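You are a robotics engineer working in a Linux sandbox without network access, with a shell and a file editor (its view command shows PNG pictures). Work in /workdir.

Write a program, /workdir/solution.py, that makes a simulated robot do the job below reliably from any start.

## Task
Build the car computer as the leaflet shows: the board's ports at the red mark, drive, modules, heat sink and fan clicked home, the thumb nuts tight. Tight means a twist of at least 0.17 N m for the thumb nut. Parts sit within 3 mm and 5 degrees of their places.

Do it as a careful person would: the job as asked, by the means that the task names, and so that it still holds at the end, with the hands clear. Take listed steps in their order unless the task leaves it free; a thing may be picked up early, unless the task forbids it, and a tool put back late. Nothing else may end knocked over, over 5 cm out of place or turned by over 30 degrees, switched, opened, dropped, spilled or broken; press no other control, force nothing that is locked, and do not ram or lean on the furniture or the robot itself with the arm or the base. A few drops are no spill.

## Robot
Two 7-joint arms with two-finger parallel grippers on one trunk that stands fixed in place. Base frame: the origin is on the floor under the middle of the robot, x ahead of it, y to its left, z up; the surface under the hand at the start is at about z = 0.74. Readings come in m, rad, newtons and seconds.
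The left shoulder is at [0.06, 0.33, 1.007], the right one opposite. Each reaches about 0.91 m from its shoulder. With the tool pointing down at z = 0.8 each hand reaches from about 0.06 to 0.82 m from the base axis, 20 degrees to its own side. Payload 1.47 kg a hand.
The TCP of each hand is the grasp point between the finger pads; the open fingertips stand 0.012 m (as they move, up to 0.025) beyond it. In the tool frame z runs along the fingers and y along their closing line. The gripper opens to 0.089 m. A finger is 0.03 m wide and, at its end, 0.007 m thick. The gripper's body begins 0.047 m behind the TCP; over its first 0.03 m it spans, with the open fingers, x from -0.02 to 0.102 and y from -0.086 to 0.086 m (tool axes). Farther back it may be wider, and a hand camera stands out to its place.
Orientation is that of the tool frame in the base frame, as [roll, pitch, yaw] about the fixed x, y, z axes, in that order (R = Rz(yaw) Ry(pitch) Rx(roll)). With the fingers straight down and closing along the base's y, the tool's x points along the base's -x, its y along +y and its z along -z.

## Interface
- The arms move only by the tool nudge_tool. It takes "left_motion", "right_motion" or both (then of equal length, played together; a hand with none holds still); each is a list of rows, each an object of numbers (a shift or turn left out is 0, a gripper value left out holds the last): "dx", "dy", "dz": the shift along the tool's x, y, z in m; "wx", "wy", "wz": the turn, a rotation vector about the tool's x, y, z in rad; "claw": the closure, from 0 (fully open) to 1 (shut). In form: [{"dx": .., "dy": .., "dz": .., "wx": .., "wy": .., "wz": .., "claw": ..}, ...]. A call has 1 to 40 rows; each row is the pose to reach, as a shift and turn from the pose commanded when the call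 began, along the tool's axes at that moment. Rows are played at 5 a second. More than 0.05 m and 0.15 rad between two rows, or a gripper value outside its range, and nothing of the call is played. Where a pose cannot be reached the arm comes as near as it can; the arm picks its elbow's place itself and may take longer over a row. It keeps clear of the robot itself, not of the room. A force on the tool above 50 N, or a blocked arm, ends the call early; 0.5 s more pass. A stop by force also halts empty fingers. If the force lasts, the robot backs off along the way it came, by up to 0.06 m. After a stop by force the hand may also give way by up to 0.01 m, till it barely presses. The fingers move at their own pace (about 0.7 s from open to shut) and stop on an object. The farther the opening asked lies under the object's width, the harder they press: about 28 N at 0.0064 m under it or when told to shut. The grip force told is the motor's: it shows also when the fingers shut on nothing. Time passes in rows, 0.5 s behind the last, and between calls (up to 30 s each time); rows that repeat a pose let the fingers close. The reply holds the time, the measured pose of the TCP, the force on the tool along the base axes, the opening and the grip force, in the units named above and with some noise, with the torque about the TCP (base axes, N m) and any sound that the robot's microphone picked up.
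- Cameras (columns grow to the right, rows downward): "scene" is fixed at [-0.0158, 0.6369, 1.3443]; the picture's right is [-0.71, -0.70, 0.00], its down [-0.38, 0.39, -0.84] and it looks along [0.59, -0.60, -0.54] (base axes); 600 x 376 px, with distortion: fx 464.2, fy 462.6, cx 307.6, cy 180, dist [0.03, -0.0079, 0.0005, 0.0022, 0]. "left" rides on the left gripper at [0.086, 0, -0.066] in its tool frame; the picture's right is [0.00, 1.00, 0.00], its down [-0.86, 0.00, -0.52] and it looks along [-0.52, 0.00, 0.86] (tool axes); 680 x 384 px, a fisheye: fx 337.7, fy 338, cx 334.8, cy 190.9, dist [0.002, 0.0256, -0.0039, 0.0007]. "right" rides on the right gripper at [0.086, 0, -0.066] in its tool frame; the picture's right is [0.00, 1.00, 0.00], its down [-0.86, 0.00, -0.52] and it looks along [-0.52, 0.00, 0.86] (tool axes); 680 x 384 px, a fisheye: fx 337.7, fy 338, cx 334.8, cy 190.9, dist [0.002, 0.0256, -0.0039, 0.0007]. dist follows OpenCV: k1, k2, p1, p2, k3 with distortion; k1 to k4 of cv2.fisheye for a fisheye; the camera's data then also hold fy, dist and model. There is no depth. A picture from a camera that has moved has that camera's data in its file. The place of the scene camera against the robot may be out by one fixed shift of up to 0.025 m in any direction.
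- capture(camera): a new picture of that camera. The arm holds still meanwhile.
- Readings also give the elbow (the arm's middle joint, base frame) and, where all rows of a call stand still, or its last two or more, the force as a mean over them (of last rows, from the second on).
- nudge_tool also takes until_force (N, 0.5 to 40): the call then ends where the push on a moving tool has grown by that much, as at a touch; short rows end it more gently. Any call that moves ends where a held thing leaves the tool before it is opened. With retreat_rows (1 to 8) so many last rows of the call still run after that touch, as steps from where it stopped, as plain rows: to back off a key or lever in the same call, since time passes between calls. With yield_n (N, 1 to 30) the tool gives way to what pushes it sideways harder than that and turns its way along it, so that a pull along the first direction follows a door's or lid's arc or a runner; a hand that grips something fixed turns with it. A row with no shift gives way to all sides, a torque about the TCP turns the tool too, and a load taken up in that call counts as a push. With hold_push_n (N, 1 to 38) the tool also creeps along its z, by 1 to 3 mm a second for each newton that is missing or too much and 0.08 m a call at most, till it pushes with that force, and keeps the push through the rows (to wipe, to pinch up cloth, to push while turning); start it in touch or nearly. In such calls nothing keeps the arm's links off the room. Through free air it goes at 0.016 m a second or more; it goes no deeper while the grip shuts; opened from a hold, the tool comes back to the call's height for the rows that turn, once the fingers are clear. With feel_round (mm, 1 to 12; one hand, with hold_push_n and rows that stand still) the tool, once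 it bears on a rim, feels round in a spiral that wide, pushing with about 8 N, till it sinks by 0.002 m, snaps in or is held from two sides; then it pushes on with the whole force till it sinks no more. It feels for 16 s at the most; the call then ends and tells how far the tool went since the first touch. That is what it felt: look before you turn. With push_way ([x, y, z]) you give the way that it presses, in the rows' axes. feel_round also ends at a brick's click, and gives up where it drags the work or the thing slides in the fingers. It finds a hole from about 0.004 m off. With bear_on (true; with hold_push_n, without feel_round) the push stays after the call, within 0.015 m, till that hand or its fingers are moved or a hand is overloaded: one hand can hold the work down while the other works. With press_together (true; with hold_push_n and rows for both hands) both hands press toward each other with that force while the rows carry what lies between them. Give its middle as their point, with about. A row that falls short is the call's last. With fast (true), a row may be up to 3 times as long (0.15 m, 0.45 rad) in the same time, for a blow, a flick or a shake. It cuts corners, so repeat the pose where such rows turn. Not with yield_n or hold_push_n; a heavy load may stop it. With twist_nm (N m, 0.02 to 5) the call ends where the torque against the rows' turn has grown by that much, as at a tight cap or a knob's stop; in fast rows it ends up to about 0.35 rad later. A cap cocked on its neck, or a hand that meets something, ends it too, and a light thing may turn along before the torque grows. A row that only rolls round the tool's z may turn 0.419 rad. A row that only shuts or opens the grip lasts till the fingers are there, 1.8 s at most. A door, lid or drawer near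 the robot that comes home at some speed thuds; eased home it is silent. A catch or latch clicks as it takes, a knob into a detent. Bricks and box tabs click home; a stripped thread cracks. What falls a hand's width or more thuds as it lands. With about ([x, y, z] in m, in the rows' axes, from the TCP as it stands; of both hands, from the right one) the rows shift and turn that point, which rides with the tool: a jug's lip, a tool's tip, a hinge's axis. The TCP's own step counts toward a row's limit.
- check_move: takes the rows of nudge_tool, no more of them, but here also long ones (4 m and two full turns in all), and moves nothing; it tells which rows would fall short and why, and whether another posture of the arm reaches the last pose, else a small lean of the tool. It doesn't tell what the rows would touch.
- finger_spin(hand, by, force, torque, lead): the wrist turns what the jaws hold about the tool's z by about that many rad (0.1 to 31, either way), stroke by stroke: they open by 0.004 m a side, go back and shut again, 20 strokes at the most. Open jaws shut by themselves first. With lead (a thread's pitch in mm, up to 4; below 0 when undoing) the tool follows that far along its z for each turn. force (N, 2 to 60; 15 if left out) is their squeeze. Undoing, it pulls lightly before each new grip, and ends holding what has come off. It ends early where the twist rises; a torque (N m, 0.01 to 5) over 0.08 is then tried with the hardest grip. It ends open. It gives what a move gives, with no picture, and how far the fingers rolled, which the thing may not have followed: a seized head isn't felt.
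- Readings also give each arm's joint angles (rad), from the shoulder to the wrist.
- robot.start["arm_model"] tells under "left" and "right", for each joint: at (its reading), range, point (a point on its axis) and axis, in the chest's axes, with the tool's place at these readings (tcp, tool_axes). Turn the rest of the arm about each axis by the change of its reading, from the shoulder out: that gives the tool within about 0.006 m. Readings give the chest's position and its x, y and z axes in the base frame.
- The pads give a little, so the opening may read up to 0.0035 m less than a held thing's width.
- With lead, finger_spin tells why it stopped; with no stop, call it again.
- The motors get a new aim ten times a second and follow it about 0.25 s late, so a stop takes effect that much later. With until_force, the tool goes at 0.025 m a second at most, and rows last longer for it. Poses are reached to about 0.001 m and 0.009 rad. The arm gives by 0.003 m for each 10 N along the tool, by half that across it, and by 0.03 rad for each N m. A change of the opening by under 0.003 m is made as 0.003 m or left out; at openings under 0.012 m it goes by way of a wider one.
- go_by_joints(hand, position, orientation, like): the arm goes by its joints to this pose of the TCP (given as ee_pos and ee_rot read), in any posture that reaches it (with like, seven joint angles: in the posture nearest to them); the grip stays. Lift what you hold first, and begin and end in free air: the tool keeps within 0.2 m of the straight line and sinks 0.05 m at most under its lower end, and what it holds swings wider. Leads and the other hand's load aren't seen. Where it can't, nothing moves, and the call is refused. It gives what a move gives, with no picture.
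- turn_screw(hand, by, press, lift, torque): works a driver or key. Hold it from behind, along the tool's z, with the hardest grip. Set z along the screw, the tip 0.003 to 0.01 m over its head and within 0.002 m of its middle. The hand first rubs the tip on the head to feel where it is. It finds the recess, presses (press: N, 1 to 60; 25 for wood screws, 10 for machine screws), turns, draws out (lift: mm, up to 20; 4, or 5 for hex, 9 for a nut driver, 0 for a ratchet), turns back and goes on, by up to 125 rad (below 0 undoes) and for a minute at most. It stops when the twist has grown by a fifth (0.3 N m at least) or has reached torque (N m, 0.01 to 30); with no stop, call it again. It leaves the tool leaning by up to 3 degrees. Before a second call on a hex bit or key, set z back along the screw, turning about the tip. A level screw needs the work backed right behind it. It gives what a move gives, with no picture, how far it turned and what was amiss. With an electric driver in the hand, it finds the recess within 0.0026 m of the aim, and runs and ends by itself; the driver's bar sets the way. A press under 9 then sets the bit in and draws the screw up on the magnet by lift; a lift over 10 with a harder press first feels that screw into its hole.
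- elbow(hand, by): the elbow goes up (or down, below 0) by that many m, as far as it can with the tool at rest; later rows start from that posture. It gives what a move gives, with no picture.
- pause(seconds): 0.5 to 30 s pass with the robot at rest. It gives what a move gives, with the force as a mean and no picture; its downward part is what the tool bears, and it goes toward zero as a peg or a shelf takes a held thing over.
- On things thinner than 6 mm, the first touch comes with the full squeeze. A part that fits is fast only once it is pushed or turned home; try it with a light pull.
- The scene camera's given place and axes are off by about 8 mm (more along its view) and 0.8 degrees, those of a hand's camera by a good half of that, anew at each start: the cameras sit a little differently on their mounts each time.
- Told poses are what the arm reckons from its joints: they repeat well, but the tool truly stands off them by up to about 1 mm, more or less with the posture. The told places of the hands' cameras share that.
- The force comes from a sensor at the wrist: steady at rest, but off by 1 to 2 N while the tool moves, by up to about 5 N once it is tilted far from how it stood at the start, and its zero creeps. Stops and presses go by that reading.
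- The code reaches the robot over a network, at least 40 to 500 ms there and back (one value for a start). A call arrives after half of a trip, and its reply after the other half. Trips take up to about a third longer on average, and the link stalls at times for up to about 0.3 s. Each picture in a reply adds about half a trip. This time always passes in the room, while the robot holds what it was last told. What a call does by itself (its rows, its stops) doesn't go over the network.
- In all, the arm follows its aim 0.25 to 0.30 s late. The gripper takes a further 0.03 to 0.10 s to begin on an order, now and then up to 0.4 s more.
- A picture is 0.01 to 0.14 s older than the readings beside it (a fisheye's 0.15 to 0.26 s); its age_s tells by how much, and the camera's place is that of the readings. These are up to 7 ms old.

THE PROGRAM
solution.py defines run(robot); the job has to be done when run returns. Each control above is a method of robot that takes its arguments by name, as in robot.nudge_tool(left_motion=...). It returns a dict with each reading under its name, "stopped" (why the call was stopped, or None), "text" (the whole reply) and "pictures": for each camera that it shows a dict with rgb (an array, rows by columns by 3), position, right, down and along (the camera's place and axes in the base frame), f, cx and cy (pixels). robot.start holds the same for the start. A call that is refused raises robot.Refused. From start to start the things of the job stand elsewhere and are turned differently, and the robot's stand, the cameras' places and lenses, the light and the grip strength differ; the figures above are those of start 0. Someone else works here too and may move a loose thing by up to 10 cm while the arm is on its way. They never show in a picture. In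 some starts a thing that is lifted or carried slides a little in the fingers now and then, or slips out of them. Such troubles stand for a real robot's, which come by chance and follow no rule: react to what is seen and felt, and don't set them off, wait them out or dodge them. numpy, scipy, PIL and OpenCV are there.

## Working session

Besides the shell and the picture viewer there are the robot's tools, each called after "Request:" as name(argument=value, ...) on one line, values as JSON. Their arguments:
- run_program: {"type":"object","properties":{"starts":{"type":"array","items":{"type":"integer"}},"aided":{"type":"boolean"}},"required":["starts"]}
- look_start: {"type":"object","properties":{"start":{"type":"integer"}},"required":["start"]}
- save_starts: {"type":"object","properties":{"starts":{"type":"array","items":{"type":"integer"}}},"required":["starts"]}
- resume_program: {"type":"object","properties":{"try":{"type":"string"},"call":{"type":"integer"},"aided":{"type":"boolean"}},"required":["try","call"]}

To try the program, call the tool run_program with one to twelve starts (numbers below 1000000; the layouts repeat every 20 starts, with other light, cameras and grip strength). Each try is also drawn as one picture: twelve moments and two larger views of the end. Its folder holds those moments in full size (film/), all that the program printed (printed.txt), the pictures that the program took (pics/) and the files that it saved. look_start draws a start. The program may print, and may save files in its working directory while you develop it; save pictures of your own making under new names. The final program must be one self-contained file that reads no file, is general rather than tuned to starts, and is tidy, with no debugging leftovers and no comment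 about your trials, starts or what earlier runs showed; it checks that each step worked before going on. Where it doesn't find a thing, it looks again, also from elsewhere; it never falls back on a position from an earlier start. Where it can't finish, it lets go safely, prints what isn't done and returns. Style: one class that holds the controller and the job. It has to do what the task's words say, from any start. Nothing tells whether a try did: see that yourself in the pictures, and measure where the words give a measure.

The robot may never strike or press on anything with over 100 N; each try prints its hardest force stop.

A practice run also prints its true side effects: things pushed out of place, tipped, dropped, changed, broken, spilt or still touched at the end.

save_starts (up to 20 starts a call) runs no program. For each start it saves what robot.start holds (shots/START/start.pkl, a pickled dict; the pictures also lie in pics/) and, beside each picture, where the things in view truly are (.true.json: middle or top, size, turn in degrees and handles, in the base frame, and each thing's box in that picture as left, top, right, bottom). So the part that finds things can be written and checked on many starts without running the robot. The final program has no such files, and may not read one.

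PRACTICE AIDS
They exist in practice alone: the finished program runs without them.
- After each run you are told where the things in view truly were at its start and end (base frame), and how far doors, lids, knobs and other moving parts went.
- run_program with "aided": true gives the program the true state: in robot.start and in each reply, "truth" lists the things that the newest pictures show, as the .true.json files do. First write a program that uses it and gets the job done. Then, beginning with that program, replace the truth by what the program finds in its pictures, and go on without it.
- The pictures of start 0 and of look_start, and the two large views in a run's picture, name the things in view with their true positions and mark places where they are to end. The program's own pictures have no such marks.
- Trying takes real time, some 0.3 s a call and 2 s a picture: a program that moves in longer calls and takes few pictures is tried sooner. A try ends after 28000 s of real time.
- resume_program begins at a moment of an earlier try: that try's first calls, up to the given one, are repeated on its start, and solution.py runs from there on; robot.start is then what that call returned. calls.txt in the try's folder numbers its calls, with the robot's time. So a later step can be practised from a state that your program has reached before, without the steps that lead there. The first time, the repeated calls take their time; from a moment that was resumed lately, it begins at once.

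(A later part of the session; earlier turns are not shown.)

```bash
cd /workdir; cat src/f2_see.py src/f3_plan.py
```

```text
    # ------------------------------------------------------------ looking

    def shoot(self, hand):
        self.play(hand, [{}])
        picture = self.robot.capture(camera=hand)["pictures"][hand]
        return make_view(picture, self.tool(hand), self.eyes[hand], self.opening(hand))

    def look(self, hand, point, distance, yaw, lean):
        """Aim the hand's camera at a point, as nearly as asked as the arm and the room allow, and take a picture."""
        obstacles = self.obstacles()
        for farther, more_yaw, more_lean in itertools.product(
                (0, 0.04, 0.1, 0.2), (0, 0.4, -0.4, 0.9, -0.9, np.pi), (0, 0.25, -0.25, 0.5, -0.5)):
            turn = fingers_down(yaw + more_yaw, lean + more_lean)
            tool = shift(*(point - carry(turn @ MOUNT, [0, 0, distance + farther]))) @ turn
            joints = posture(self.arms[hand], tool)
            if joints is not None and self.is_clear(hand, joints, 0.02, obstacles):
                self.travel(hand, tool)
                return self.shoot(hand)
        raise RuntimeError("the camera can't be brought to a place")

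    def nearer_hand(self, point):
        return self.held("left") and "right" or self.held("right") and "left" or HANDS[int(point[1] < 0)]

    def survey(self, hand, point):
        """Three wide pictures of the table around a point; from time to time the fingers hide other spots."""
        if not self.held(hand) and self.opening(hand) < 0.08:
            self.jaws(hand, FULL_OPENING)
        yaws = np.array([4.7, 3.0, 0.9]) + next(self.variety)
        views = [self.look(hand, point, 0.33, self.arms[hand].side * yaw, -0.25) for yaw in yaws]
        for view in views:
            learn_wood(view)
        return views

    def region(self, middle, reach, height=0.0):
        """Two corners of the part of the table around a point."""
        low = np.maximum(middle[:2] - reach, self.room.at[:2, 3])
        return np.array([[*low, TABLE], [*(middle[:2] + reach), TABLE + height]])

    def chassis_places(self, views, reach):
        """Likely poses of the chassis near its last one, by its own colours and by those of the board on it."""
        places = []
        for thing in [self.chassis] + [thing for thing in self.mounted() if thing.kind == "board"]:
            maps = [colour_maps(view, probes(thing.kind).colours, []) for view in views]
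            region = self.region(self.middle_of(self.chassis), reach) + (self.place_of(thing)[2, 3] - TABLE) * UP
            places += [on_table(place) for place in propose(thing.kind, views, maps, region)]
        return places

    def calibrate(self, hand, views):
        """Fit the mount of the hand's camera on the chassis, which the given views show; tell where the hand sees it."""
        for least in (0.75, 0.7, 0.6, 0.5):
            self.chassis.at = (self.chassis_places(views, 0.3) + [self.chassis.at])[0]
            views = [self.look(hand, self.middle_of(self.chassis), 0.2, self.arms[hand].side * yaw, lean)
                     for yaw, lean in ((0.5, 0.2), (1.8, -0.1), (3.3, -0.25), (4.7, 0.15))]
            for view in views:
                learn_wood(view)
            for place in self.chassis_places(views, 0.1)[:4]:
                self.eyes[hand].mount = MOUNT
                result = fit(self.chassis.shape, place, views, [0.01, 0.01, 0.01, 0.002, 0.002, 0.05],
                             (20, 14, 10, 6, 4, 3, 2, 2), calibrate=True)
                if result.match > least:
                    return result.pose, views
            self.eyes[hand].mount = MOUNT
            views = self.survey(hand, self.middle_of(self.chassis))
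        raise RuntimeError("the chassis is not to be seen")

    def get_to_know(self):
        """Calibrate both cameras, and find the chassis, the mats, the leaflet, the table's corner and the parts."""
        self.things, self.mats = [self.room, self.chassis], []
        views = [self.shoot(hand) for hand in HANDS]
        for view in views:
            learn_wood(view)
        # The right elbow may start close to the wall, and swings away from it before the hand goes anywhere.
        self.travel("right", pose(self.tool("right")[:3, 3], PARKING["right"][:3, :3]))
        close, wide, known = [], {}, None
        for hand in HANDS[::-1]:
            seen, views = self.calibrate(hand, views)
            if known is None or np.linalg.norm((known - seen)[:2, 3]) > 0.008:
                known = on_table(seen)
            self.offsets[hand] += (known - seen)[:3, 3]
            for view in views:
                view.tool = shift(*(known - seen)[:3, 3]) @ view.tool
            self.chassis.at = known
            beside = known[:3, 3] + [0, 0.26 * self.arms[hand].side, 0]
            close, wide[hand], kind = close + views, self.survey(hand, beside), hand + "_mat"
            place = find_patch(wide[hand], "brown", 2 * SHAPES[kind].half[:2], beside)
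            self.mats.append(self.add(kind, fit_level(kind, place, wide[hand], [], (8, 6, 4, 3, 2, 2)).pose))
        middle, views = (self.mats[0].at + self.mats[1].at)[:3, 3] / 2, wide["left"] + wide["right"]
        place = find_patch(close + views, "white", (0.03, 0.43), middle + [0.18, 0, 0]) @ shift(-0.019)
        self.add("leaflet", fit_level("leaflet", place @ spin(y=-LEAFLET_SLOPE), views, [], (14, 8, 6, 4, 3, 2, 2)).pose)
        self.room.at = shift(*find_corner(views, middle), TABLE)
        self.find_missing([(wide[hand], self.region(mat.at[:3, 3], 0.26, 0.017)) for hand, mat in zip(HANDS[::-1], self.mats)])
        self.find_missing([(close + views, self.region(middle, 0.25, 0.017))])

    def find_missing(self, areas, hints=(), on_top=False):
        """Look for the parts whose places are not known, in areas given by their views and their regions."""
        ground = [(mat.shape, mat.at) for mat in self.mats]
        for kind, (count, least) in STOCK.items():
            shape, least = SHAPES[kind], min(least + 0.12 * on_top, 0.55)
            for _ in range(min(count, 2)):
                if sum(thing.kind == kind for thing in self.things) == count:
                    break
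                others = self.obstacles(self.room, *self.mats)
                near = ([thing.at for thing in hints if thing.kind == kind]
                        + [self.mats[-1].at @ holder for holder in HOLDERS.get(kind, [])])
                results = [result for views, region in areas
                           for result in detect(kind, views, region, others, ground, near, on_top)]
                for result in sorted(results, key=lambda result: -result.score):
                    middle = carry(result.pose, shape.middle)
                    # A part that is high over the table may have one of the chassis' posts through its middle.
                    taken = self.obstacles(self.room, *self.mats, self.chassis if middle[2] > TABLE + 0.035 else None)
                    if (result.score > least and sum(thing.kind == kind for thing in self.things) < count
                            and lowest(shape, result.pose) > TABLE - 0.005
                            and distance_from(taken, middle[None]) > min(0.003, shape.half.min() / 2)):
                        self.add(kind, result.pose)

    def take_stock(self, views, middle, reach, hints=()):
        """Measure the loose parts around a point anew, forget those that are gone, and look for the missing ones."""
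        for thing in self.loose():
            if np.linalg.norm(self.middle_of(thing) - middle) < reach:
                result = measure(thing.kind, thing.at, views, self.obstacles(thing, self.room))
                if result.match > 0.45:
                    thing.at = result.pose
                elif result.match < 0.25 and result.count > 30:
                    self.things.remove(thing)
        self.find_missing([(views, self.region(middle, reach, 0.017))], hints)
        self.find_missing([(views, self.region(middle, reach, 0.09))], hints, on_top=True)

    def look_round(self, point):
        """Bring what is known of the chassis and of the parts around a point up to date."""
        point = np.r_[point[:2], TABLE]
        views = self.survey(self.nearer_hand(point), point)
        if np.linalg.norm(self.middle_of(self.chassis) - point) < 0.2:
            results = []
            for place in [self.chassis.at] + self.chassis_places(views, 0.13):
                blockers = [(thing.shape, place @ invert(self.chassis.at) @ self.place_of(thing))
                            for thing in self.mounted() if thing.kind != "cover"]
                results.append(fit_level("chassis", place, views, blockers, (12, 8, 6, 4, 3, 2, 2)))
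            self.chassis.at = max(results, key=lambda result: result.match).pose
        self.take_stock(views, point, 0.22)

    def inspect(self, thing):
        """Look closely at a loose part across two opposite corners; give the part that is there and the pictures."""
        middle = self.middle_of(thing)
        hand = self.nearer_hand(middle)
        aside = bearing(self.arms[hand], middle) + np.pi / 2
        diagonal = aside + (heading(thing.at) - aside) % (np.pi / 2) - np.pi / 4
        self.jaws(hand, FULL_OPENING)
        views = [self.look(hand, middle, 0.15 + thing.shape.radius, yaw, 0.1) for yaw in (diagonal, diagonal + np.pi)]
        self.things.remove(thing)
        self.take_stock(views, middle, 0.1, [thing])
        found = min(self.loose([thing.kind]), key=lambda other: np.linalg.norm(self.middle_of(other) - middle), default=None)
        if found is None or np.linalg.norm(self.middle_of(found) - middle) > 0.03:
            raise RuntimeError(f"the {thing.kind} is not where it was")
        if found.kind == "sink":
            found.at = fins_along_y(found.at, views)
        return found, views

    def measure_load(self, view, load):
        """Measure how a part sits in the fingers; since it was taken it can only have slid down between the pads."""
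        place, blockers, across = view.tool @ load.grip.at, self.obstacles(self.room), load.grip.at[1, :3] ** 2
        firm = np.r_[0.0003 - 0.0001 * across, 0.004 + 0.006 * across]
        loose = firm + np.r_[0.004 * place[2, :3] ** 2, 0.1 * across * (load.shape.radius > 0.06)]
        results = [fit(load.shape, place, [view], firm, (3, 2, 2), blockers)]
        results[0].match += 0.08
        # Seen edge-on, the memory's length can't be told from its height.
        for drop in (3, 7, 11) if load.kind != "memory" else ():
            results.append(fit(load.shape, shift(z=-drop * MM) @ place, [view], loose, (8, 5, 3, 2, 2), blockers))
        load.at = invert(view.tool) @ max(results, key=lambda result: result.match).pose

    def aim(self, hand, base):
        """Measure the part in the fingers and the thing that it goes onto, in the same picture."""
        view, load = self.shoot(hand), self.held(hand)
        self.measure_load(view, load)
        blockers = [(thing.shape, self.place_of(thing)) for thing in self.things
                    if thing not in (base, self.room) and thing.kind != "cover"]
        before = self.place_of(base)
        result = fit(base.shape, before, [view], [0.002, 0.002, 0.0007, 0.002, 0.002, 0.02], (10, 6, 4, 3, 2, 2), blockers)
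        if result.match < 0.3:
            raise RuntimeError(f"the {base.kind} is not where it was")
        root = base.holder or base
        root.at = result.pose @ invert(before) @ root.at

    # ------------------------------------------------------------ planning

    def stance(self, hand, thing, grip, places, bound=np.inf):
        """Of the places of a thing, the one where the hand can best take or leave it; None if none is under the bound."""
        arm, obstacles, best = self.arms[hand], self.obstacles(thing), None
        for cost, place in sorted(((strain(arm, place @ grip.hold), place) for place in places), key=lambda pair: pair[0]):
            tool = place @ grip.hold
            hover = tool @ shift(z=-HOVER)
            seated = place is not grip.start and tilt(place) < 0.1 and (place[2, 3] > TABLE + 0.009 or thing.kind == "memory")
            high = shift(z=OVER_POSTS - place[2, 3]) @ tool if seated else hover
            if cost >= bound:
                break
            if (min(spare_reach(arm, tool), spare_reach(arm, high)) < 0.003
                    or np.linalg.norm((tool - PARKING[HANDS[hand == "left"]])[:2, 3]) < 0.21):
                continue
            way = [tool, tool @ shift(z=-HOVER / 2), hover, shift(z=0.025) @ hover, shift(z=0.05) @ hover]
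            for tightness, (extra, margin) in enumerate(ROOM):
                opening, lift, least = min(grip.width + extra, FULL_OPENING), shift(z=margin), margin - 0.0003
                hulls = [(hull_shape(opening), lift @ step) for step in way]
                if (cost + tightness < bound and gap([(hull_shape(grip.width), lift @ tool)], obstacles, margin) > least
                        and gap(hulls, obstacles + [(thing.shape, place)], margin) > least):
                    postures = [posture(arm, step) for step in (tool, high)]
                    if all(joints is not None and abs(joints[6]) < 2.75
                           and self.is_clear(hand, joints, 0.018, [(SHAPES["wall"], self.room.at)]) for joints in postures):
                        bound = cost + tightness
                        best = SimpleNamespace(cost=bound, place=place, opening=opening)
                    break
        return best

    def plan(self, thing, goals, slants, tight=False):
        """The easiest way for one hand to take a thing and to leave it at one of the goals, or None."""
        options, best, bound = [], None, np.inf
        for grip in grips(thing.kind, thing.at, goals, slants, tight):
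            tool = grip.start @ grip.hold
            # A grip that was tried before, with the thing lying there still, has not worked.
            grip.cost += np.sum(np.abs((np.reshape(self.tried, (-1, 4, 4)) - tool) * [1, 1, 1, 20]).max((1, 2)) < 0.12) ** 2
            options += [(grip.cost + strain(self.arms[hand], tool), hand, grip) for hand in HANDS]
        for least, hand, grip in sorted(options, key=lambda option: option[0]):
            take = least < bound and self.stance(hand, thing, grip, [grip.start], bound - grip.cost)
            leave = take and self.stance(hand, thing, grip, grip.ends, bound - grip.cost - take.cost)
            if leave:
                bound = grip.cost + take.cost + leave.cost
                best = SimpleNamespace(hand=hand, thing=thing, grip=grip, take=take, leave=leave, cost=bound)
        return best

    def plan_relay(self, thing, hand):
        """A way to stand a thing up where that hand can take it, or else to lay it down where it can be stood up."""
        stages = [self.stands(thing, hand)]
        for rest in RESTS.get(thing.kind, []) if tilt(thing.at) > 0.5 else ():
            stages.append(self.beds(thing, rest, hand, sum(stages, [])))
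        return next(filter(None, (self.plan(thing, goals, STEEP, tight) for tight in (False, True) for goals in stages)), None)

    def stands(self, thing, hand):
        """Poses in which a thing can stand upright; the memory can do so only in its holder."""
        if thing.kind == "memory":
            return alike("memory", self.mats[-1].at @ HOLDERS["memory"][0])
        return self.free_places(thing, np.eye(4), hand)

    def beds(self, thing, rest, hand, goals):
        """Poses in which a thing lies in the given way, and from which it can be brought to one of the goals."""
        lying, helpers = self.free_places(thing, rest, hand), (hand, HANDS[hand == "left"])
        ways = grips(thing.kind, lying[0], goals, STEEP) if lying else []
        for grip, helper in itertools.product(sorted(ways, key=lambda grip: grip.cost)[:24], helpers):
            if self.stance(helper, thing, grip, grip.ends, 6):
                starts = [place @ invert(lying[0]) @ grip.start for place in lying]
                starts = [start for start in starts if self.stance(helper, thing, grip, [start], 6)]
                if starts:
                    return [start @ spin(z=yaw) for start in starts for yaw in (0, np.pi)]
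        return []

    def free_places(self, thing, rest, hand):
        """Poses on the table or a mat, near a thing and well in a hand's reach, where it can rest in the given way."""
        obstacles, near, corner = self.obstacles(thing), self.middle_of(thing), self.room.at[:3, 3]
        room = make_shape(rod("black", 0, 0, np.hypot(*thing.shape.half[:2]) / MM + 12, 1, 45), spacing=6)
        foot = room.points[room.points[:, 2] < 1.5 * MM] - 2 * MM * UP
        spots = np.array(list(itertools.product(corner[0] + np.arange(0.05, 0.33, 0.025),
                                                self.chassis.at[1, 3] + np.arange(-0.35, 0.36, 0.025), (TABLE, TABLE + 0.008))))
        rest, found = shift(z=-lowest(thing.shape, rest)) @ rest, []
        for spot in spots[np.argsort(np.linalg.norm(spots - near, axis=1))]:
            if (len(found) < 8 and spare_reach(self.arms[hand], shift(*spot) @ fingers_down()) > 0.05
                    and np.linalg.norm(spot[:2] - PARKING[HANDS[hand == "left"]][:2, 3]) > 0.24
                    and all(np.linalg.norm(spot - other) > 0.04 for other in found)
                    and distance_from(obstacles, foot + spot).max() < 0 and gap([(room, shift(*spot))], obstacles, MM) > 0):
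                found.append(spot)
        return [shift(*spot) @ spin(z=yaw) @ rest for spot in found for yaw in np.arange(16) * np.pi / 8]

    def best_reach(self, point):
        """The spare reach over a point of the arm that has more of it, and that arm."""
        tool = shift(*point[:2], OVER_POSTS + 0.035) @ fingers_down()
        return max((spare_reach(self.arms[hand], tool), hand) for hand in HANDS)

    def chassis_goals(self):
        """Poses near the chassis' own in which the arms reach all over it, the best first; none if they do so now."""
        def spare(place):
            posts = carry(place, np.c_[POSTS, np.zeros(4)] * MM)
            middle = shift(*place[:2, 3], OVER_POSTS + 0.035) @ fingers_down()
            return min([self.best_reach(post)[0] for post in posts] + [spare_reach(self.arms["left"], middle) - 0.03])

        now, obstacles = self.chassis.at, self.obstacles(self.room, self.chassis, *self.mounted())
        if spare(now) > (0.003 if self.mounted() else 0.012):
            return []
        ways = [np.array([x, y, 0]) for x in np.arange(0, -0.12, -0.01) for y in np.arange(-0.06, 0.061, 0.01)]
        ways.sort(key=lambda way: 0.25 * np.linalg.norm(way) - min(spare(shift(*way) @ now), 0.025))
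        goals = (shift(*way) @ now for way in ways if spare(shift(*way) @ now) > spare(now) + 0.005
                 and gap([(self.chassis.shape, shift(*way * part) @ shift(z=-0.005) @ now) for part in (0.5, 1)], obstacles, 0.005) >= 0.005)
        return list(itertools.islice(goals, 6))
```

```bash
cd /workdir; cat src/f4_job.py src/g_run.py
```

```text
    # ------------------------------------------------------------ handling

    def take(self, plan, views):
        """Close the fingers on a thing that the views show, after a last look from right over it."""
        hand, thing, grip = plan.hand, plan.thing, plan.grip
        self.tried.append(grip.start @ grip.hold)
        self.travel(hand, shift(z=0.02) @ grip.start @ grip.hold @ shift(z=-HOVER))
        self.jaws(hand, plan.take.opening)
        self.approach(hand, grip.start @ grip.hold @ shift(z=-HOVER))
        view, blockers, spread = self.shoot(hand), self.obstacles(thing, self.room), [0.001] * 3 + [0.01] * 3
        last = fit(thing.shape, grip.start, [view], spread, (4, 3, 2), blockers)
        if last.match < 0.35 and last.count > 15:
            raise RuntimeError(f"the {thing.kind} has been moved")
        place = fit(thing.shape, grip.start, views + [view], spread, (3, 2, 2), blockers).pose
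        self.settle(hand, place @ grip.hold @ shift(z=-HOVER))
        self.approach(hand, place @ grip.hold)
        self.jaws(hand, 0)
        if abs(self.opening(hand) - grip.width + 0.0005) > min(0.003, grip.width / 2):
            self.jaws(hand, plan.take.opening)
            raise RuntimeError(f"the fingers have missed the {thing.kind}")
        # The pads bring the faces square to them and midway between them.
        at = invert(self.tool(hand)) @ place
        middle, across = carry(at, grip.middle), at[:3, :3] @ grip.hold[:3, 1]
        thing.at = shift(*middle * [1, 0, 1]) @ swing(across, np.array([0, 1.0, 0])) @ shift(*-middle) @ at
        thing.holder, thing.grip, grip.at = hand, grip, thing.at

    def pick_up(self, plan, views):
        self.take(plan, views)
        stopped = self.move(plan.hand, shift(z=0.03) @ self.tool(plan.hand), 0.01, until_force=15)
        if stopped:
            raise RuntimeError(stopped)

    def let_go(self, hand, opening):
        """Open the fingers and draw them back."""
        thing = self.held(hand)
        self.put(thing, self.place_of(thing), None)
        self.jaws(hand, opening)
        self.move(hand, self.tool(hand) @ shift(z=-HOVER), 0.015)

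    def put_down(self, hand, leave):
        """Stand the load on the table or a mat."""
        load = self.held(hand)
        self.travel(hand, shift(z=0.03) @ leave.place @ invert(load.at))
        self.measure_load(self.shoot(hand), load)
        if not self.move(hand, shift(z=0.005) @ leave.place @ invert(load.at), 0.005, until_force=6):
            self.touch_down(hand, 0.012)
        self.let_go(hand, leave.opening)
        load.at = leave.place

    def put_aside(self, hand):
        """Leave the load where it was taken, or else at a free place."""
        load = self.held(hand)
        leave = (self.stance(hand, load, load.grip, [load.grip.start])
                 or self.stance(hand, load, load.grip, self.free_places(load, np.eye(4), hand)))
        if not leave:
            raise RuntimeError(f"there is no room to put the {load.kind} down")
        self.put_down(hand, leave)

    def slide(self, thing, goals):
        """Slide the chassis, held by itself or by its cover, to the first of the goals for that thing that a hand can reach."""
        plan = next(filter(None, (self.plan(thing, [goal], (0.05, 0.05)) for goal in goals)), None)
        if plan:
            way = (plan.leave.place - thing.at)[:3, 3] * [1, 1, 0]
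            self.take(plan, [])
            try:
                self.move(plan.hand, shift(*way) @ self.tool(plan.hand), 0.005)
            finally:
                self.let_go(plan.hand, plan.leave.opening)
            self.drawn += way
        return plan

    def off_seat(self, thing, base, seat):
        """Where a part is, counted from its seat."""
        return (invert(self.place_of(base) @ seat) @ self.place_of(thing))[:3, 3]

    def feed(self, hand, base, seat, enough):
        """Lower the load onto its posts, circling where it catches, till it is low enough; tell how high it has stayed."""
        load, circles = self.held(hand), 0
        height = self.off_seat(load, base, seat)[2]
        while height > enough:
            self.touch_down(hand, height + 0.002)
            before, height = height, self.off_seat(load, base, seat)[2]
            circles = 1 if height < before - 0.008 else circles + 1
            if height < enough or circles > 3:
                break
            self.push(hand, 2.5, 0.0007 * circles)
            height = self.off_seat(load, base, seat)[2]
        return height

    def press_home(self, hand, base, seat, feel):
        """Press the load till it clicks, after feeling for its seat if asked, and ease off; tell whether it has clicked."""
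        load = self.held(hand)
        if not self.clicked:
            self.touch_down(hand, self.off_seat(load, base, seat)[2] + 0.004)
        if feel and not self.clicked:
            self.play(hand, [{}] * 3, hold_push_n=26, feel_round=2, push_way=(-UP @ self.tool(hand)[:3, :3]).tolist())
        if not self.clicked and np.hypot(*self.off_seat(load, base, seat)[:2]) < 0.003:
            self.push(hand, 30)
        self.push(hand, 1)
        return self.clicked

    def set_in(self, hand, base, seat, rim):
        """Bring the load over its seat and make it go in; where it won't, try a little to each side."""
        load, entered = self.held(hand), rim - min(0.006, rim / 6)

        def over(height):
            return self.place_of(base) @ seat @ shift(z=height) @ invert(load.at)

        self.travel(hand, over(OVER_POSTS - (self.place_of(base) @ seat)[2, 3]))
        self.clicked = False
        for attempt, aside in enumerate(np.array([(0, 0), (0, 0), (2, 0), (-2, 0), (0, 2), (0, -2)]) * MM):
            self.aim(hand, base)
            if not self.move(hand, over(rim + 0.006), 0.01, until_force=6):
                self.aim(hand, base)
                self.settle(hand, over(rim + 0.0025) @ shift(*aside))
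            if self.off_seat(load, base, seat)[2] > rim + 0.02:
                raise RuntimeError(f"something is in the {load.kind}'s way")
            if load.kind in CLICKING and base not in self.mats:
                if self.press_home(hand, base, seat, attempt > 0 or load.kind in MODULES):
                    return
            elif self.feed(hand, base, seat, entered if load.kind == "nut" else 0.002) < entered:
                return
            rise = max(rim - self.off_seat(load, base, seat)[2], 0) + 0.008
            self.move(hand, shift(z=rise) @ self.tool(hand), 0.005, yield_n=2)
        self.put_aside(hand)
        raise RuntimeError(f"the {load.kind} does not go in")

    def tighten(self, hand):
        """Spin the nut down and leave it; tell whether it has become tight."""
        nut = self.held(hand)
        self.push(hand, 3)
        self.put(nut, self.place_of(nut), None)
        spins = (self.call("finger_spin", hand=hand, by=31, lead=1.0, torque=NUT_TORQUE) for _ in range(4))
        stopped = next(filter(None, spins), "")
        self.move(hand, shift(z=HOVER) @ self.tool(hand), 0.015)
        return "torque" in stopped

    def is_down(self, hand, thing, base, seat):
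        """Look whether a part that the hand has left on the posts has come down to its seat."""
        view, home = self.shoot(hand), self.place_of(base) @ seat
        blockers = [(other.shape, self.place_of(other)) for other in self.mounted() if other.kind != "cover"]
        heights = np.arange(0, max(self.off_seat(thing, base, seat)[2], 0) + 0.006, 0.004)
        result = max((fit(thing.shape, home @ shift(z=height), [view], [0.0005, 0.0005, 0.004, 0.02, 0.02, 0.02], (5, 3, 2, 2), blockers)
                      for height in heights), key=lambda result: result.match)
        if result.match < 0.35:
            raise RuntimeError(f"the {thing.kind} has not stayed on its post")
        thing.at = result.pose
        return self.off_seat(thing, base, seat)[2] < (0.006 if thing.kind == "spacer" else 0.0035)

    # ------------------------------------------------------------ the job

    def candidates(self, kind):
        """The loose parts of a kind, those near the chassis first; the table is searched if none is known."""
        right, left, middle = (self.middle_of(thing) for thing in (*self.mats, self.chassis))
        likely = [right, middle, left] if kind in ("spacer", "cover", "nut") else [left, middle, right]
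        for point in likely + [left + [0, 0.27, 0], right + [0.1, -0.1, 0], left + [0.15, 0.1, 0]]:
            if not self.loose([kind]):
                self.look_round(point)
        if not self.loose([kind]):
            raise RuntimeError(f"no {kind} is to be seen")
        return sorted(self.loose([kind]), key=lambda thing: np.linalg.norm((thing.at - self.chassis.at)[:2, 3]))

    def goals(self, kind, base, seat):
        return [goal for goal in alike(kind, self.place_of(base) @ seat) if tilt(goal) < 1]

    def fetch(self, kind, base, seat, failures):
        """Get a part into a hand that can set it in, after standing it up or handing it over if need be; give the plan."""
        slants = 0.5, 0.05 if kind == "nut" else 0.45
        for hand in filter(self.held, HANDS):
            load = self.held(hand)
            ends = [goal for goal in self.goals(kind, base, seat) if slant(goal @ load.grip.hold) < slants[1]]
            leave = failures % 3 and self.stance(hand, load, load.grip, ends)
            if leave:
                return SimpleNamespace(hand=hand, thing=load, grip=load.grip, leave=leave)
            self.put_aside(hand)
        if self.slide(self.chassis, self.chassis_goals()):
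            self.look_round(self.middle_of(self.chassis))
        things = self.candidates(kind)
        goals = self.goals(kind, base, seat)
        things = things[failures // 2 % len(things):] + things[:failures // 2 % len(things)]
        thing = next((thing for thing in things if len(things) == 1 or self.plan(thing, goals, slants)), things[0])
        for _ in range(4):
            thing, views = self.inspect(thing)
            plan = self.plan(thing, goals, slants)
            if plan:
                self.pick_up(plan, views)
                return plan
            relay = self.plan_relay(thing, self.best_reach(goals[0][:3, 3])[1])
            if not relay:
                break
            self.pick_up(relay, views)
            if kind == "memory" and tilt(relay.leave.place) < 0.1:
                self.set_in(relay.hand, self.mats[-1], invert(self.mats[-1].at) @ relay.leave.place, 0.008)
                self.let_go(relay.hand, relay.leave.opening)
            else:
                self.put_down(relay.hand, relay.leave)
        raise RuntimeError(f"there is no way to bring the {kind} to its place")

    def mount(self, kind, base, seat, rim, failures):
        """Build a part in; one that hangs on its post is taken again and helped down."""
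        plan = self.fetch(kind, base, seat, failures)
        hand, thing, seat = plan.hand, plan.thing, invert(self.place_of(base)) @ plan.leave.place
        self.set_in(hand, base, seat, rim)
        for again in range(4):
            if again:
                plan.grip.start, plan.take = thing.at, plan.leave
                self.take(plan, [])
                self.feed(hand, base, seat, 0.002)
            if kind == "nut":
                home = self.tighten(hand) & self.is_down(hand, thing, base, seat)
            else:
                self.let_go(hand, plan.leave.opening)
                if kind in CLICKING and not self.clicked:
                    raise RuntimeError(f"the {kind} has come loose again")
                home = kind in CLICKING or self.is_down(hand, thing, base, seat)
            if home:
                thing.holder, thing.at = base, seat
                return
        raise RuntimeError(f"the {kind} does not go home")

    def put_back(self):
        """Slide the finished computer back to where its chassis stood."""
        if np.linalg.norm(self.drawn) > 0.02:
            cover = next(thing for thing in self.things if thing.kind == "cover")
            seat = cover.at
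            self.put(cover, self.place_of(cover), None)
            try:
                if not self.slide(cover, [shift(*-part * self.drawn) @ cover.at for part in (1, 0.8, 0.6)]):
                    raise RuntimeError("there is no way to slide the chassis back")
            finally:
                self.chassis.at = on_table(cover.at @ invert(seat))
                cover.holder, cover.at = self.chassis, seat

    def recover(self):
        """Get the hands up after a step has failed, and see how things lie there now."""
        busy = [(hand, self.tool(hand)[:3, 3]) for hand in HANDS if not self.is_parked(hand)]
        for hand, _ in busy:
            load = self.held(hand)
            if load and self.opening(hand) < load.grip.width / 2:
                self.things.remove(load)
            up = raised(self.arms[hand], self.tool(hand), TABLE + 0.16)
            if self.move(hand, up, 0.015, until_force=15):
                self.move(hand, up, 0.015, until_force=15)
            if slant(up) > 0.5:
                self.move(hand, pose(up[:3, 3] + 0.04 * UP, (swing(up[:3, 2], -UP) @ up)[:3, :3]))
        for _, where in busy if len(self.mats) == 2 else ():
            self.look_round(where)

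    def persist(self, action):
        """Try something till it works, a few times at the most; the action is told how often it has failed."""
        for failures in range(8):
            try:
                if failures:
                    self.recover()
                return action(failures)
            except RuntimeError as trouble:
                print("Trouble:", trouble)
        raise RuntimeError("a step keeps failing")

    def stand_down(self, hand):
        """Empty a hand, if need be right where it is, and take it out of the way."""
        with contextlib.suppress(RuntimeError):
            if self.held(hand):
                self.put_aside(hand)
        with contextlib.suppress(RuntimeError):
            if self.held(hand):
                self.touch_down(hand, self.tool(hand)[2, 3] - TABLE)
                self.let_go(hand, self.opening(hand) + 0.008)
        with contextlib.suppress(RuntimeError):
            self.park(hand)

    def build(self):
        left = [step[0] for step in STEPS] + ["putting the chassis back"]
        try:
            self.persist(lambda _: self.get_to_know())
            for kind, onto, seat, rim in STEPS:
                base = next(thing for thing in self.things if thing.kind == onto)
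                self.persist(functools.partial(self.mount, kind, base, shift(*np.array(seat) * MM), rim * MM))
                left.pop(0)
            self.persist(lambda _: self.put_back())
            print("The computer is built.")
        except RuntimeError as trouble:
            print(f"Giving up, as {trouble}. Not done:", ", ".join(left))
        for hand in sorted(HANDS, key=self.is_parked):
            self.stand_down(hand)


def run(robot):
    Builder(robot).build()
```

```bash
cd /workdir; cat src/a_head.py; cat dev/log.py; cat dev/drop.py
```

```text
"""Build the small car computer: drive, board, modules, heat sink, fan, spacers, cover and thumb nuts.

Every part is found by fitting its shape to pictures of the hand cameras, which are calibrated first
on the chassis and on the fingers. A part is measured again in the fingers, against the place where it
goes, before it is set in, and each step is checked by feel and by sight.
Poses are 4 x 4 matrices in the base frame, in metres; shapes are written in millimetres.
"""
import contextlib
import functools
import itertools
from types import SimpleNamespace

import cv2
import numpy as np
from scipy.spatial.transform import Rotation

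MM = 0.001
HANDS = ("left", "right")
UP = np.array([0.0, 0.0, 1.0])
FULL_OPENING = 0.0888


# ---------------------------------------------------------------- poses

def pose(place=(0, 0, 0), turn=(0, 0, 0)):
    """Pose from a place and a rotation vector or matrix."""
    result = np.eye(4)
    result[:3, :3] = turn if np.ndim(turn) == 2 else cv2.Rodrigues(np.asarray(turn, float))[0]
    result[:3, 3] = place
    return result


def shift(x=0.0, y=0.0, z=0.0):
    return pose((x, y, z))


def spin(x=0.0, y=0.0, z=0.0):
    return pose(turn=(x, y, z))


def invert(a):
    return np.linalg.inv(a)


def carry(a, points):
    return np.asarray(points) @ a[:3, :3].T + a[:3, 3]


def twist(a):
    """A pose as six numbers: its shift and its rotation vector."""
    return np.r_[a[:3, 3], Rotation.from_matrix(a[:3, :3]).as_rotvec()]


def unit(v):
    return v / (np.linalg.norm(v, axis=-1, keepdims=True) + 1e-12)


def swing(a, b):
    """The shortest rotation that takes direction a to direction b."""
    axis = np.cross(a, b)
    angle = np.arctan2(np.linalg.norm(axis), np.dot(a, b))
    return pose(turn=angle * (unit(axis) if np.linalg.norm(axis) > 1e-9 else np.array([1.0, 0, 0])))


def heading(a):
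    return np.arctan2(a[1, 0], a[0, 0])


def tilt(a):
    return np.arccos(np.clip(a[2, 2], -1, 1))


def fingers_down(yaw=0.0, lean=0.0):
    """Tool orientation; at yaw 0 the camera looks along x, and lean swings the fingertips that way."""
    return spin(z=yaw) @ spin(y=np.pi - lean)


def tip_length(opening):
    """How far the fingertips stand beyond the TCP."""
    return np.sqrt(0.055 ** 2 - (opening / 2 - 0.009) ** 2) - 0.030


# ---------------------------------------------------------------- arms

def make_arm(model, chest):
    points = np.array(model["point"]) + chest
    axes = unit(np.array(model["axis"]))
    tool = pose(np.array(model["tcp"]) + chest, np.array(model["tool_axes"]).T)
    return SimpleNamespace(rest=np.array(model["at"]), limits=np.array(model["range"]), points=points,
                           axes=axes, tool=tool, shoulder=points[0], side=-np.sign(axes[0, 2]))


def forward(arm, joints):
    """The tool's pose, and a point and the direction of each joint's axis."""
    chain, points, axes = np.eye(4), np.zeros((7, 3)), np.zeros((7, 3))
    for k in range(7):
        points[k], axes[k] = carry(chain, arm.points[k]), chain[:3, :3] @ arm.axes[k]
        turn = cv2.Rodrigues(arm.axes[k] * (joints[k] - arm.rest[k]))[0]
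        chain = chain @ pose(arm.points[k] - turn @ arm.points[k], turn)
    return chain @ arm.tool, points, axes


def spare_reach(arm, tool):
    """By how much the arm is short of being stretched at this pose."""
    along = tool[:3, 2]
    wrist = tool[:3, 3] - 0.247 * along - arm.shoulder
    axial = wrist @ along
    return 0.649 - np.hypot(axial, np.linalg.norm(wrist - axial * along) - 0.076)


def bearing(arm, point):
    return np.arctan2(point[1] - arm.shoulder[1], point[0] - arm.shoulder[0])


def wrist_roll(arm, tool):
    """About where the last joint stands at this pose."""
    upright = swing(tool[:3, 2], -UP) @ tool @ spin(y=np.pi)
    return (arm.side * (heading(upright) - bearing(arm, carry(tool, -0.247 * UP)))) % (2 * np.pi) - np.pi


def posture(arm, tool):
    """Joint angles for a pose with the elbow up and room to the joints' limits and to the arm's own column, or None."""
    if spare_reach(arm, tool) < 0.002:
        return None
    way = bearing(arm, carry(tool, -0.247 * UP))
    lean = np.arcsin(tool[:2, 2] @ [np.cos(way), np.sin(way)])
    joints = np.array([-arm.side * way, 0.3, 0.0, 1.8, 0.0, 1.04 - lean, wrist_roll(arm, tool)])
    ease = np.array([0.0, 0.0, 1.0, 0.0, 0.5, 0.0, 0.0])
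    low, high = arm.limits[:, 0] + 0.12, arm.limits[:, 1] - 0.12
    weight = np.array([300, 300, 300, 100, 100, 100])
    for _ in range(40):
        now, points, axes = forward(arm, joints)
        miss = np.r_[tool[:3, 3] - now[:3, 3], twist(tool @ invert(now))[3:]]
        slope = np.r_[np.cross(axes, now[:3, 3] - points).T, axes.T] * weight[:, None]
        excess = np.clip(joints, low, high) - joints
        stiff = 100.0 * (excess != 0)
        step = np.linalg.solve(slope.T @ slope + np.diag(ease + stiff + 0.3),
                               slope.T @ (miss * weight) - ease * joints + stiff * excess)
        joints = joints + step * min(1.0, 0.4 / (np.abs(step).max() + 1e-9))
        if np.abs(step).max() < 2e-3:
            break
    reached = np.abs(miss[:3]).max() < 0.001 and np.abs(miss[3:]).max() < 0.005
    off_column = np.linalg.norm((points[5] - arm.shoulder)[:2]) > 0.158
    return joints if reached and off_column and np.abs(excess).max() < 0.04 and abs(joints[2]) < 0.9 else None


def legs(arm, first, last):
    """The postures that split a move by the joints so that the tool stays near the straight line of each leg."""
    places = np.array([forward(arm, joints)[0][:3, 3] for joints in np.linspace(first, last, 9)])
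    bulge = np.abs(places - np.linspace(places[0], places[-1], 9)) / [0.12, 0.12, 0.03]
    return np.linspace(first, last, 2 + int(np.sqrt(bulge.max())))[1:]


def rightmost(arm, joints):
    """How far to the right the arm reaches, with the housing that stands out from its elbow."""
    _, points, axes = forward(arm, joints)
    return min(points[:, 1].min() - 0.06, points[3, 1] - 0.118 * abs(axes[3, 1]))


def raised(arm, tool, height):
    """The pose lifted to at least that height, and drawn in as far as the arm's reach demands."""
    tool = shift(z=max(height - tool[2, 3], 0)) @ tool
    inward = unit((arm.shoulder - tool[:3, 3]) * [1, 1, 0])
    return shift(*(inward * 1.1 * max(0.004 - spare_reach(arm, tool), 0))) @ tool


# ---------------------------------------------------------------- cameras

def to_pixels(view, points):
    """Pixels of points given in the camera's frame (fisheye model)."""
    radius = np.hypot(points[..., 0], points[..., 1]) + 1e-9
    angle = np.minimum(np.arctan2(radius, points[..., 2]), 1.6)
    a2, k = angle * angle, view.dist
    bent = angle * (1 + a2 * (k[0] + a2 * (k[1] + a2 * (k[2] + a2 * k[3]))))
    return points[..., :2] * (bent / radius)[..., None] * view.focal + view.centre


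def to_rays(view, pixels):
    """Unit rays in the camera's frame."""
    flat = (np.asarray(pixels, float) - view.centre) / view.focal
    bent = np.hypot(flat[..., 0], flat[..., 1]) + 1e-9
    angle, k = bent, view.dist
    for _ in range(6):
        a2 = angle * angle
        angle = bent / (1 + a2 * (k[0] + a2 * (k[1] + a2 * (k[2] + a2 * k[3]))))
    return np.concatenate([flat * (np.sin(angle) / bent)[..., None], np.cos(angle)[..., None]], -1)


def camera_of(view):
    return view.tool @ view.eye.mount


def project(view, points):
    return to_pixels(view, carry(invert(camera_of(view)), points))


def on_level(view, pixels, height):
    """Where the rays of these pixels meet a level plane."""
    camera = camera_of(view)
    rays = to_rays(view, pixels) @ camera[:3, :3].T
    return camera[:3, 3] + rays * ((height - camera[2, 3]) / np.minimum(rays[..., 2], -0.05))[..., None]


def sample(image, pixels):
    """Bilinear samples of an image; zero outside it."""
    flat = np.asarray(pixels, np.float32).reshape(-1, 2)
    count = len(flat)
    grid = np.resize(flat, (count // 1024 + 1, 1024, 2)) if count else np.zeros((1, 1, 2), np.float32)
    values = cv2.remap(image, grid, None, cv2.INTER_LINEAR)
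    return values.reshape(-1, *image.shape[2:])[:count].reshape(*np.shape(pixels)[:-1], *image.shape[2:])

import pickle,traceback,time,copy
np.set_printoptions(precision=1,suppress=True,linewidth=200)
def tw(a): t=twist(a); return np.r_[t[:3]*1e3,np.degrees(t[3:])]
LOG=open('dev.txt','w'); FITS=[]; CAP=2700; TRIES=5
NAMES={'computer chassis':'chassis','main board':'board','clear cover':'cover','red spacer':'spacer','disk drive':'drive','heat sink':'sink','cooling fan':'fan','memory module':'memory','power module':'power','thumb nut':'nut'}
_fit,_detect=fit,detect
def fit(*a,**k):
    r=_fit(*a,**k); FITS.append(r); return r
class Spy:
    def __init__(s,r): s.r=r; s.truth=r.start.get('truth') or []; s.n=0
    def __getattr__(s,k): return getattr(s.r,k)
    def capture(s,**k):
        x=s.r.capture(**k); s.truth=x.get('truth') or []; return x
class TimeUp(Exception): pass
class Dev(Builder):
    views=[]; tag='survey'; ncall=0; marks=[]; cur=None; feeding=False
    def say(s,*a): print('[%4.0f]'%s.state['clock'],*a,file=LOG,flush=True)
    def true(s,kind,near):
        T=[t for t in s.robot.truth if NAMES.get(t['name'])==kind]
        return min(T,key=lambda t:np.linalg.norm(t['centre']-near)) if T else None
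    def vs(s,t,P=None):
        P=s.place_of(t) if P is None else P; c=carry(P,t.shape.middle); T=s.true(t.kind,c)
        if not T: return ''
        m=360/SYMMETRY[t.kind]; y='' if t.kind in ROUND else ' y%.0f'%((np.degrees(heading(P))-T['yaw']+m/2)%m-m/2)
        return '<%s%s t%.0f/%d>'%(((c-T['centre'])*1e3).round().astype(int)[:2 if t.kind=='chassis' else 3],y,np.degrees(tilt(P)),T.get('tilt',0))
    def call(s,control,**k):
        if s.state['clock']>CAP and s.tag!='end': raise TimeUp()
        s.ncall+=1; r=super().call(control,**k); t=s.state['text']
        extra=' | '.join(l for l in t.split('\n') if not l.startswith(('left_','right_','clock','chest','truth')) and 'joints allow' not in l and 'as much as was asked' not in l)
        if extra: s.say('    !',s.ncall,control,extra[:330])
        return r
    def shoot(s,h):
        v=super().shoot(h); s.ncall+=1; v.index=len(s.views)
        s.views.append(dict(hand=h,tool=v.tool,opening=v.opening,tag=s.tag,mount=v.eye.mount,wood=list(v.eye.wood),call=s.ncall,clock=s.state['clock'],truth=s.robot.truth,things=[(t.kind,s.place_of(t),t.holder if t.holder in HANDS else t.holder and t.holder.kind) for t in s.things])); return v
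    def save(s): pickle.dump(dict(views=s.views,marks=s.marks,eyes=s.eyes,offsets=s.offsets),open('log.pkl','wb'))
    def calibrate(s,h,v):
        r=super().calibrate(h,v); s.say('calib',h,'%.2f'%FITS[-1].match,r[0][:3,3]*1e3,tw(invert(MOUNT)@s.eyes[h].mount)); return r
    def find_missing(s,areas,hints=(),on_top=False):
        global detect
        seen={}
        def detect(kind,*a):
            R=_detect(kind,*a); seen.setdefault(kind,[]).extend(R); return R
        old=list(s.things)
        try: super().find_missing(areas,hints,on_top)
        finally: detect=_detect
        for k,R in seen.items():
            new=[t for t in s.things if t.kind==k and t not in old]
            s.say('  find'+'TOP'*on_top,k,' '.join('%.2f(%.2f)%s%s'%(r.score,r.match,(carry(r.pose,SHAPES[k].middle)*1e3).round().astype(int),s.vs(t) or ' t%.0f'%np.degrees(tilt(r.pose))) for r in R for t in new if r.pose is t.at),'| rest',[round(float(r.score),2) for r in sorted(R,key=lambda r:-r.score) if all(np.linalg.norm(carry(r.pose,t.shape.middle)-s.middle_of(t))>0.015 for t in new)][:2])
    def take_stock(s,views,middle,reach,hints=()):
        old=list(s.things); super().take_stock(views,middle,reach,hints)
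        gone=[t.kind for t in old if t not in s.things]
        if gone: s.say('  GONE',gone)
    def inspect(s,t): s.tag='inspect '+t.kind; s.say('inspect',t.kind,'v',len(s.views)); return super().inspect(t)
    def look_round(s,p): s.tag='survey'; s.say('look_round',p*1e3,'v',len(s.views)); super().look_round(p); s.say('  chassis',s.chassis.at[:3,3]*1e3,np.degrees(heading(s.chassis.at)).round(1),s.vs(s.chassis))
    def take(s,p,views):
        s.tag='take '+p.thing.kind; n=len(FITS)
        s.say('take',p.thing.kind,p.hand,'c%.1f w%.0f d%.0f slant %.0f/%.0f open %.0f/%.0f v%d'%(getattr(p,'cost',0),p.grip.width*1e3,p.grip.depth*1e3,np.degrees(slant(p.grip.start@p.grip.hold)),np.degrees(slant(p.leave.place@p.grip.hold)),p.take.opening*1e3,p.leave.opening*1e3,len(s.views)))
        try: super().take(p,views)
        finally:
            if len(FITS)>n: s.say('  last %.2f/%d'%(FITS[n].match,FITS[n].count),tw(invert(p.grip.start)@FITS[n].pose),s.vs(p.thing,FITS[-1].pose),'w %.1f'%(s.opening(p.hand)*1e3))
    def measure_load(s,v,load):
        n=len(FITS); a=load.at; super().measure_load(v,load); R=FITS[n:]; b=max(R,key=lambda r:r.match)
        s.say('  load %.2f/%.2f/%d'%(R[0].match-0.08,max([0]+[r.match for r in R[1:]]),b.count),'SLID' if b is not R[0] else '',tw(invert(v.tool)@b.pose@invert(a)@pose(a[:3,3]))-np.r_[a[:3,3]*1e3,0,0,0],s.vs(load))
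    def aim(s,h,base):
        s.tag='aim '+s.held(h).kind; b=s.place_of(base)
        try: super().aim(h,base)
        finally: s.say('  base v%d %.2f/%d'%(len(s.views)-1,FITS[-1].match,FITS[-1].count),tw(invert(b)@FITS[-1].pose)[[0,1,2,5]],s.vs(base))
    def set_in(s,h,base,seat,rim):
        s.cur=(s.held(h),base,seat); super().set_in(h,base,seat,rim)
    def where(s,tag,h):
        if not s.cur or not s.cur[0].holder==h: return
        t,b,seat=s.cur; e=tw(invert(s.place_of(b)@seat)@s.place_of(t)); s.marks.append((tag,t.kind,len(s.views)-1,s.tool(h),e))
        s.say('   ',tag,e[:3],'F',np.array(s.state[h+'_force']),'M',(np.array(s.state[h+'_moment'])*100).round().astype(int))
    def touch_down(s,h,d): super().touch_down(h,d); s.where('down',h)
    def play(s,h,rows,**k):
        r=super().play(h,rows,**k)
        if 'feel_round' in k: s.where('feel',h)
        return r
    def push(s,h,f,r=0.0): super().push(h,f,r); s.where('push %.1f r%.1f'%(f,r*1e3),h)
    def is_down(s,h,t,base,seat):
        s.tag='confirm '+t.kind; n=len(FITS)
        try: return super().is_down(h,t,base,seat)
        finally:
            b=max(FITS[n:],key=lambda r:r.match); s.say('  confirm v%d %.2f/%d'%(len(s.views)-1,b.match,b.count),tw(invert(s.place_of(base)@seat)@b.pose),s.vs(t,b.pose),'seat',s.vs(t,s.place_of(base)@seat))
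    def put_down(s,h,leave): s.tag='put'; s.cur=None; s.say('put',leave.place[:3,3]*1e3,'t%.0f'%np.degrees(tilt(leave.place))); super().put_down(h,leave)
    def slide(s,t,goals):
        r=super().slide(t,goals)
        if goals: s.say('SLIDE',t.kind,bool(r),s.drawn*1e3)
        return r
    def guard(s,what,f,*a):
        try: return f(*a)
        except RuntimeError as e: s.say('TROUBLE',what,e); raise
        except TimeUp: raise
        except Exception as e: s.say('CRASH',traceback.format_exc()); raise RuntimeError('crash')
        finally: s.save()
    def mount(s,kind,base,seat,rim,f):
        s.say('=====',kind,'try',f,'call',s.ncall); s.guard('',super().mount,kind,base,seat,rim,f)
    def recover(s): s.guard('in recover',super().recover)
    def get_to_know(s): s.guard('at start',super().get_to_know)
    def put_back(s):
        if not (SKIP_BACK and abs(s.first[0]-SKIP_BACK)<0.004): s.guard('put_back',super().put_back)
    def persist(s,action):
        for failures in range(TRIES):
            try:
                if failures: s.recover()
                r=action(failures)
                if not hasattr(s,'first'): s.first=s.chassis.at[:3,3].copy()
                return r
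            except RuntimeError: pass
        kind=getattr(action,'args',['?'])[0]; s.say('SKIP',kind)
        if kind in('?','board','cover'): raise RuntimeError('skip')
        for h in sorted(HANDS,key=s.is_parked): s.stand_down(h)
SKIP_BACK=0.697
def run(robot):
    s=Dev(Spy(robot))
    try: s.build()
    except TimeUp: s.say('TIME UP')
    finally: s.say('END'); s.save()

# drop test: the first carry of each step loses its load at a random moment
TRIES=4; CAP=3000
class Drop(Dev):
    armed=None; rng=None; done=0
    def mount(s,kind,base,seat,rim,f):
        if s.rng is None: s.rng=np.random.default_rng(int(abs(s.chassis.at[0,3])*1e6))
        s.arm_next=f==0 and s.rng.random()<dict(board=0.6,spacer=0.6,nut=0.6).get(kind,1); s.armed=None
        super().mount(kind,base,seat,rim,f)
        if kind=='nut':
            t=[t for t in s.mounted() if t.at is s.lastseat][0]; t.at=t.at@shift(z=0.008)
    def set_in(s,h,base,seat,rim): s.lastseat=seat; super().set_in(h,base,seat,rim)
    def tighten(s,h):
        nut=s.held(h); s.push(h,3); s.put(nut,s.place_of(nut),None); s.call('finger_spin',hand=h,by=5,lead=1.0,torque=NUT_TORQUE); s.move(h,shift(z=HOVER)@s.tool(h),0.015); return True
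    def is_down(s,h,t,base,seat): return super().is_down(h,t,base,seat) or t.kind=='nut'
    def lose(s,h):
        load=s.held(h); s.say('DROP',load.kind,s.armed,'foot %.0f'%((lowest(load.shape,s.place_of(load))-TABLE)*1e3),s.middle_of(load)*1e3,'chassis frame',carry(invert(s.chassis.at),s.middle_of(load))*1e3); s.armed=None
        c=float(1-(load.grip.width+0.006)/FULL_OPENING); s.call('nudge_tool',**{h+'_motion':[dict(claw=max(c,0))]}); s.call('nudge_tool',**{h+'_motion':[dict(claw=1.0)]})
        if s.opening(h)<load.grip.width/2: raise RuntimeError('dropped')
        s.say('  (still held)')
    def pick_up(s,plan,views):
        super().pick_up(plan,views)
        if s.arm_next:
            s.arm_next=False; s.armed=s.rng.choice(['lift','rise','way','over'],p=[.15,.2,.45,.2]); h=plan.hand
            if s.armed=='rise': s.move(h,shift(z=s.rng.uniform(0.01,0.06))@s.tool(h))
            if s.armed in('lift','rise'): s.lose(h)
    def call(s,control,**k):
        if control=='go_by_joints' and s.armed=='way' and s.held(k['hand']):
            h=k['hand']; q=s.joints(h)+(np.array(k['like'])-s.joints(h))*s.rng.uniform(0.05,0.95); T=forward(s.arms[h],q)[0]
            super().call(control,hand=h,position=(T[:3,3]-s.offsets[h]).tolist(),orientation=Rotation.from_matrix(T[:3,:3]).as_euler('xyz').tolist(),like=q.tolist()); s.lose(h)
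        return super().call(control,**k)
    def measure_load(s,v,load):
        if s.armed=='over': s.lose(load.holder)
        super().measure_load(v,load)
    def put_back(s): pass
def run(robot):
    s=Drop(Spy(robot))
    try: s.build()
    except TimeUp: s.say('TIME UP')
    finally: s.say('END'); s.save()
```

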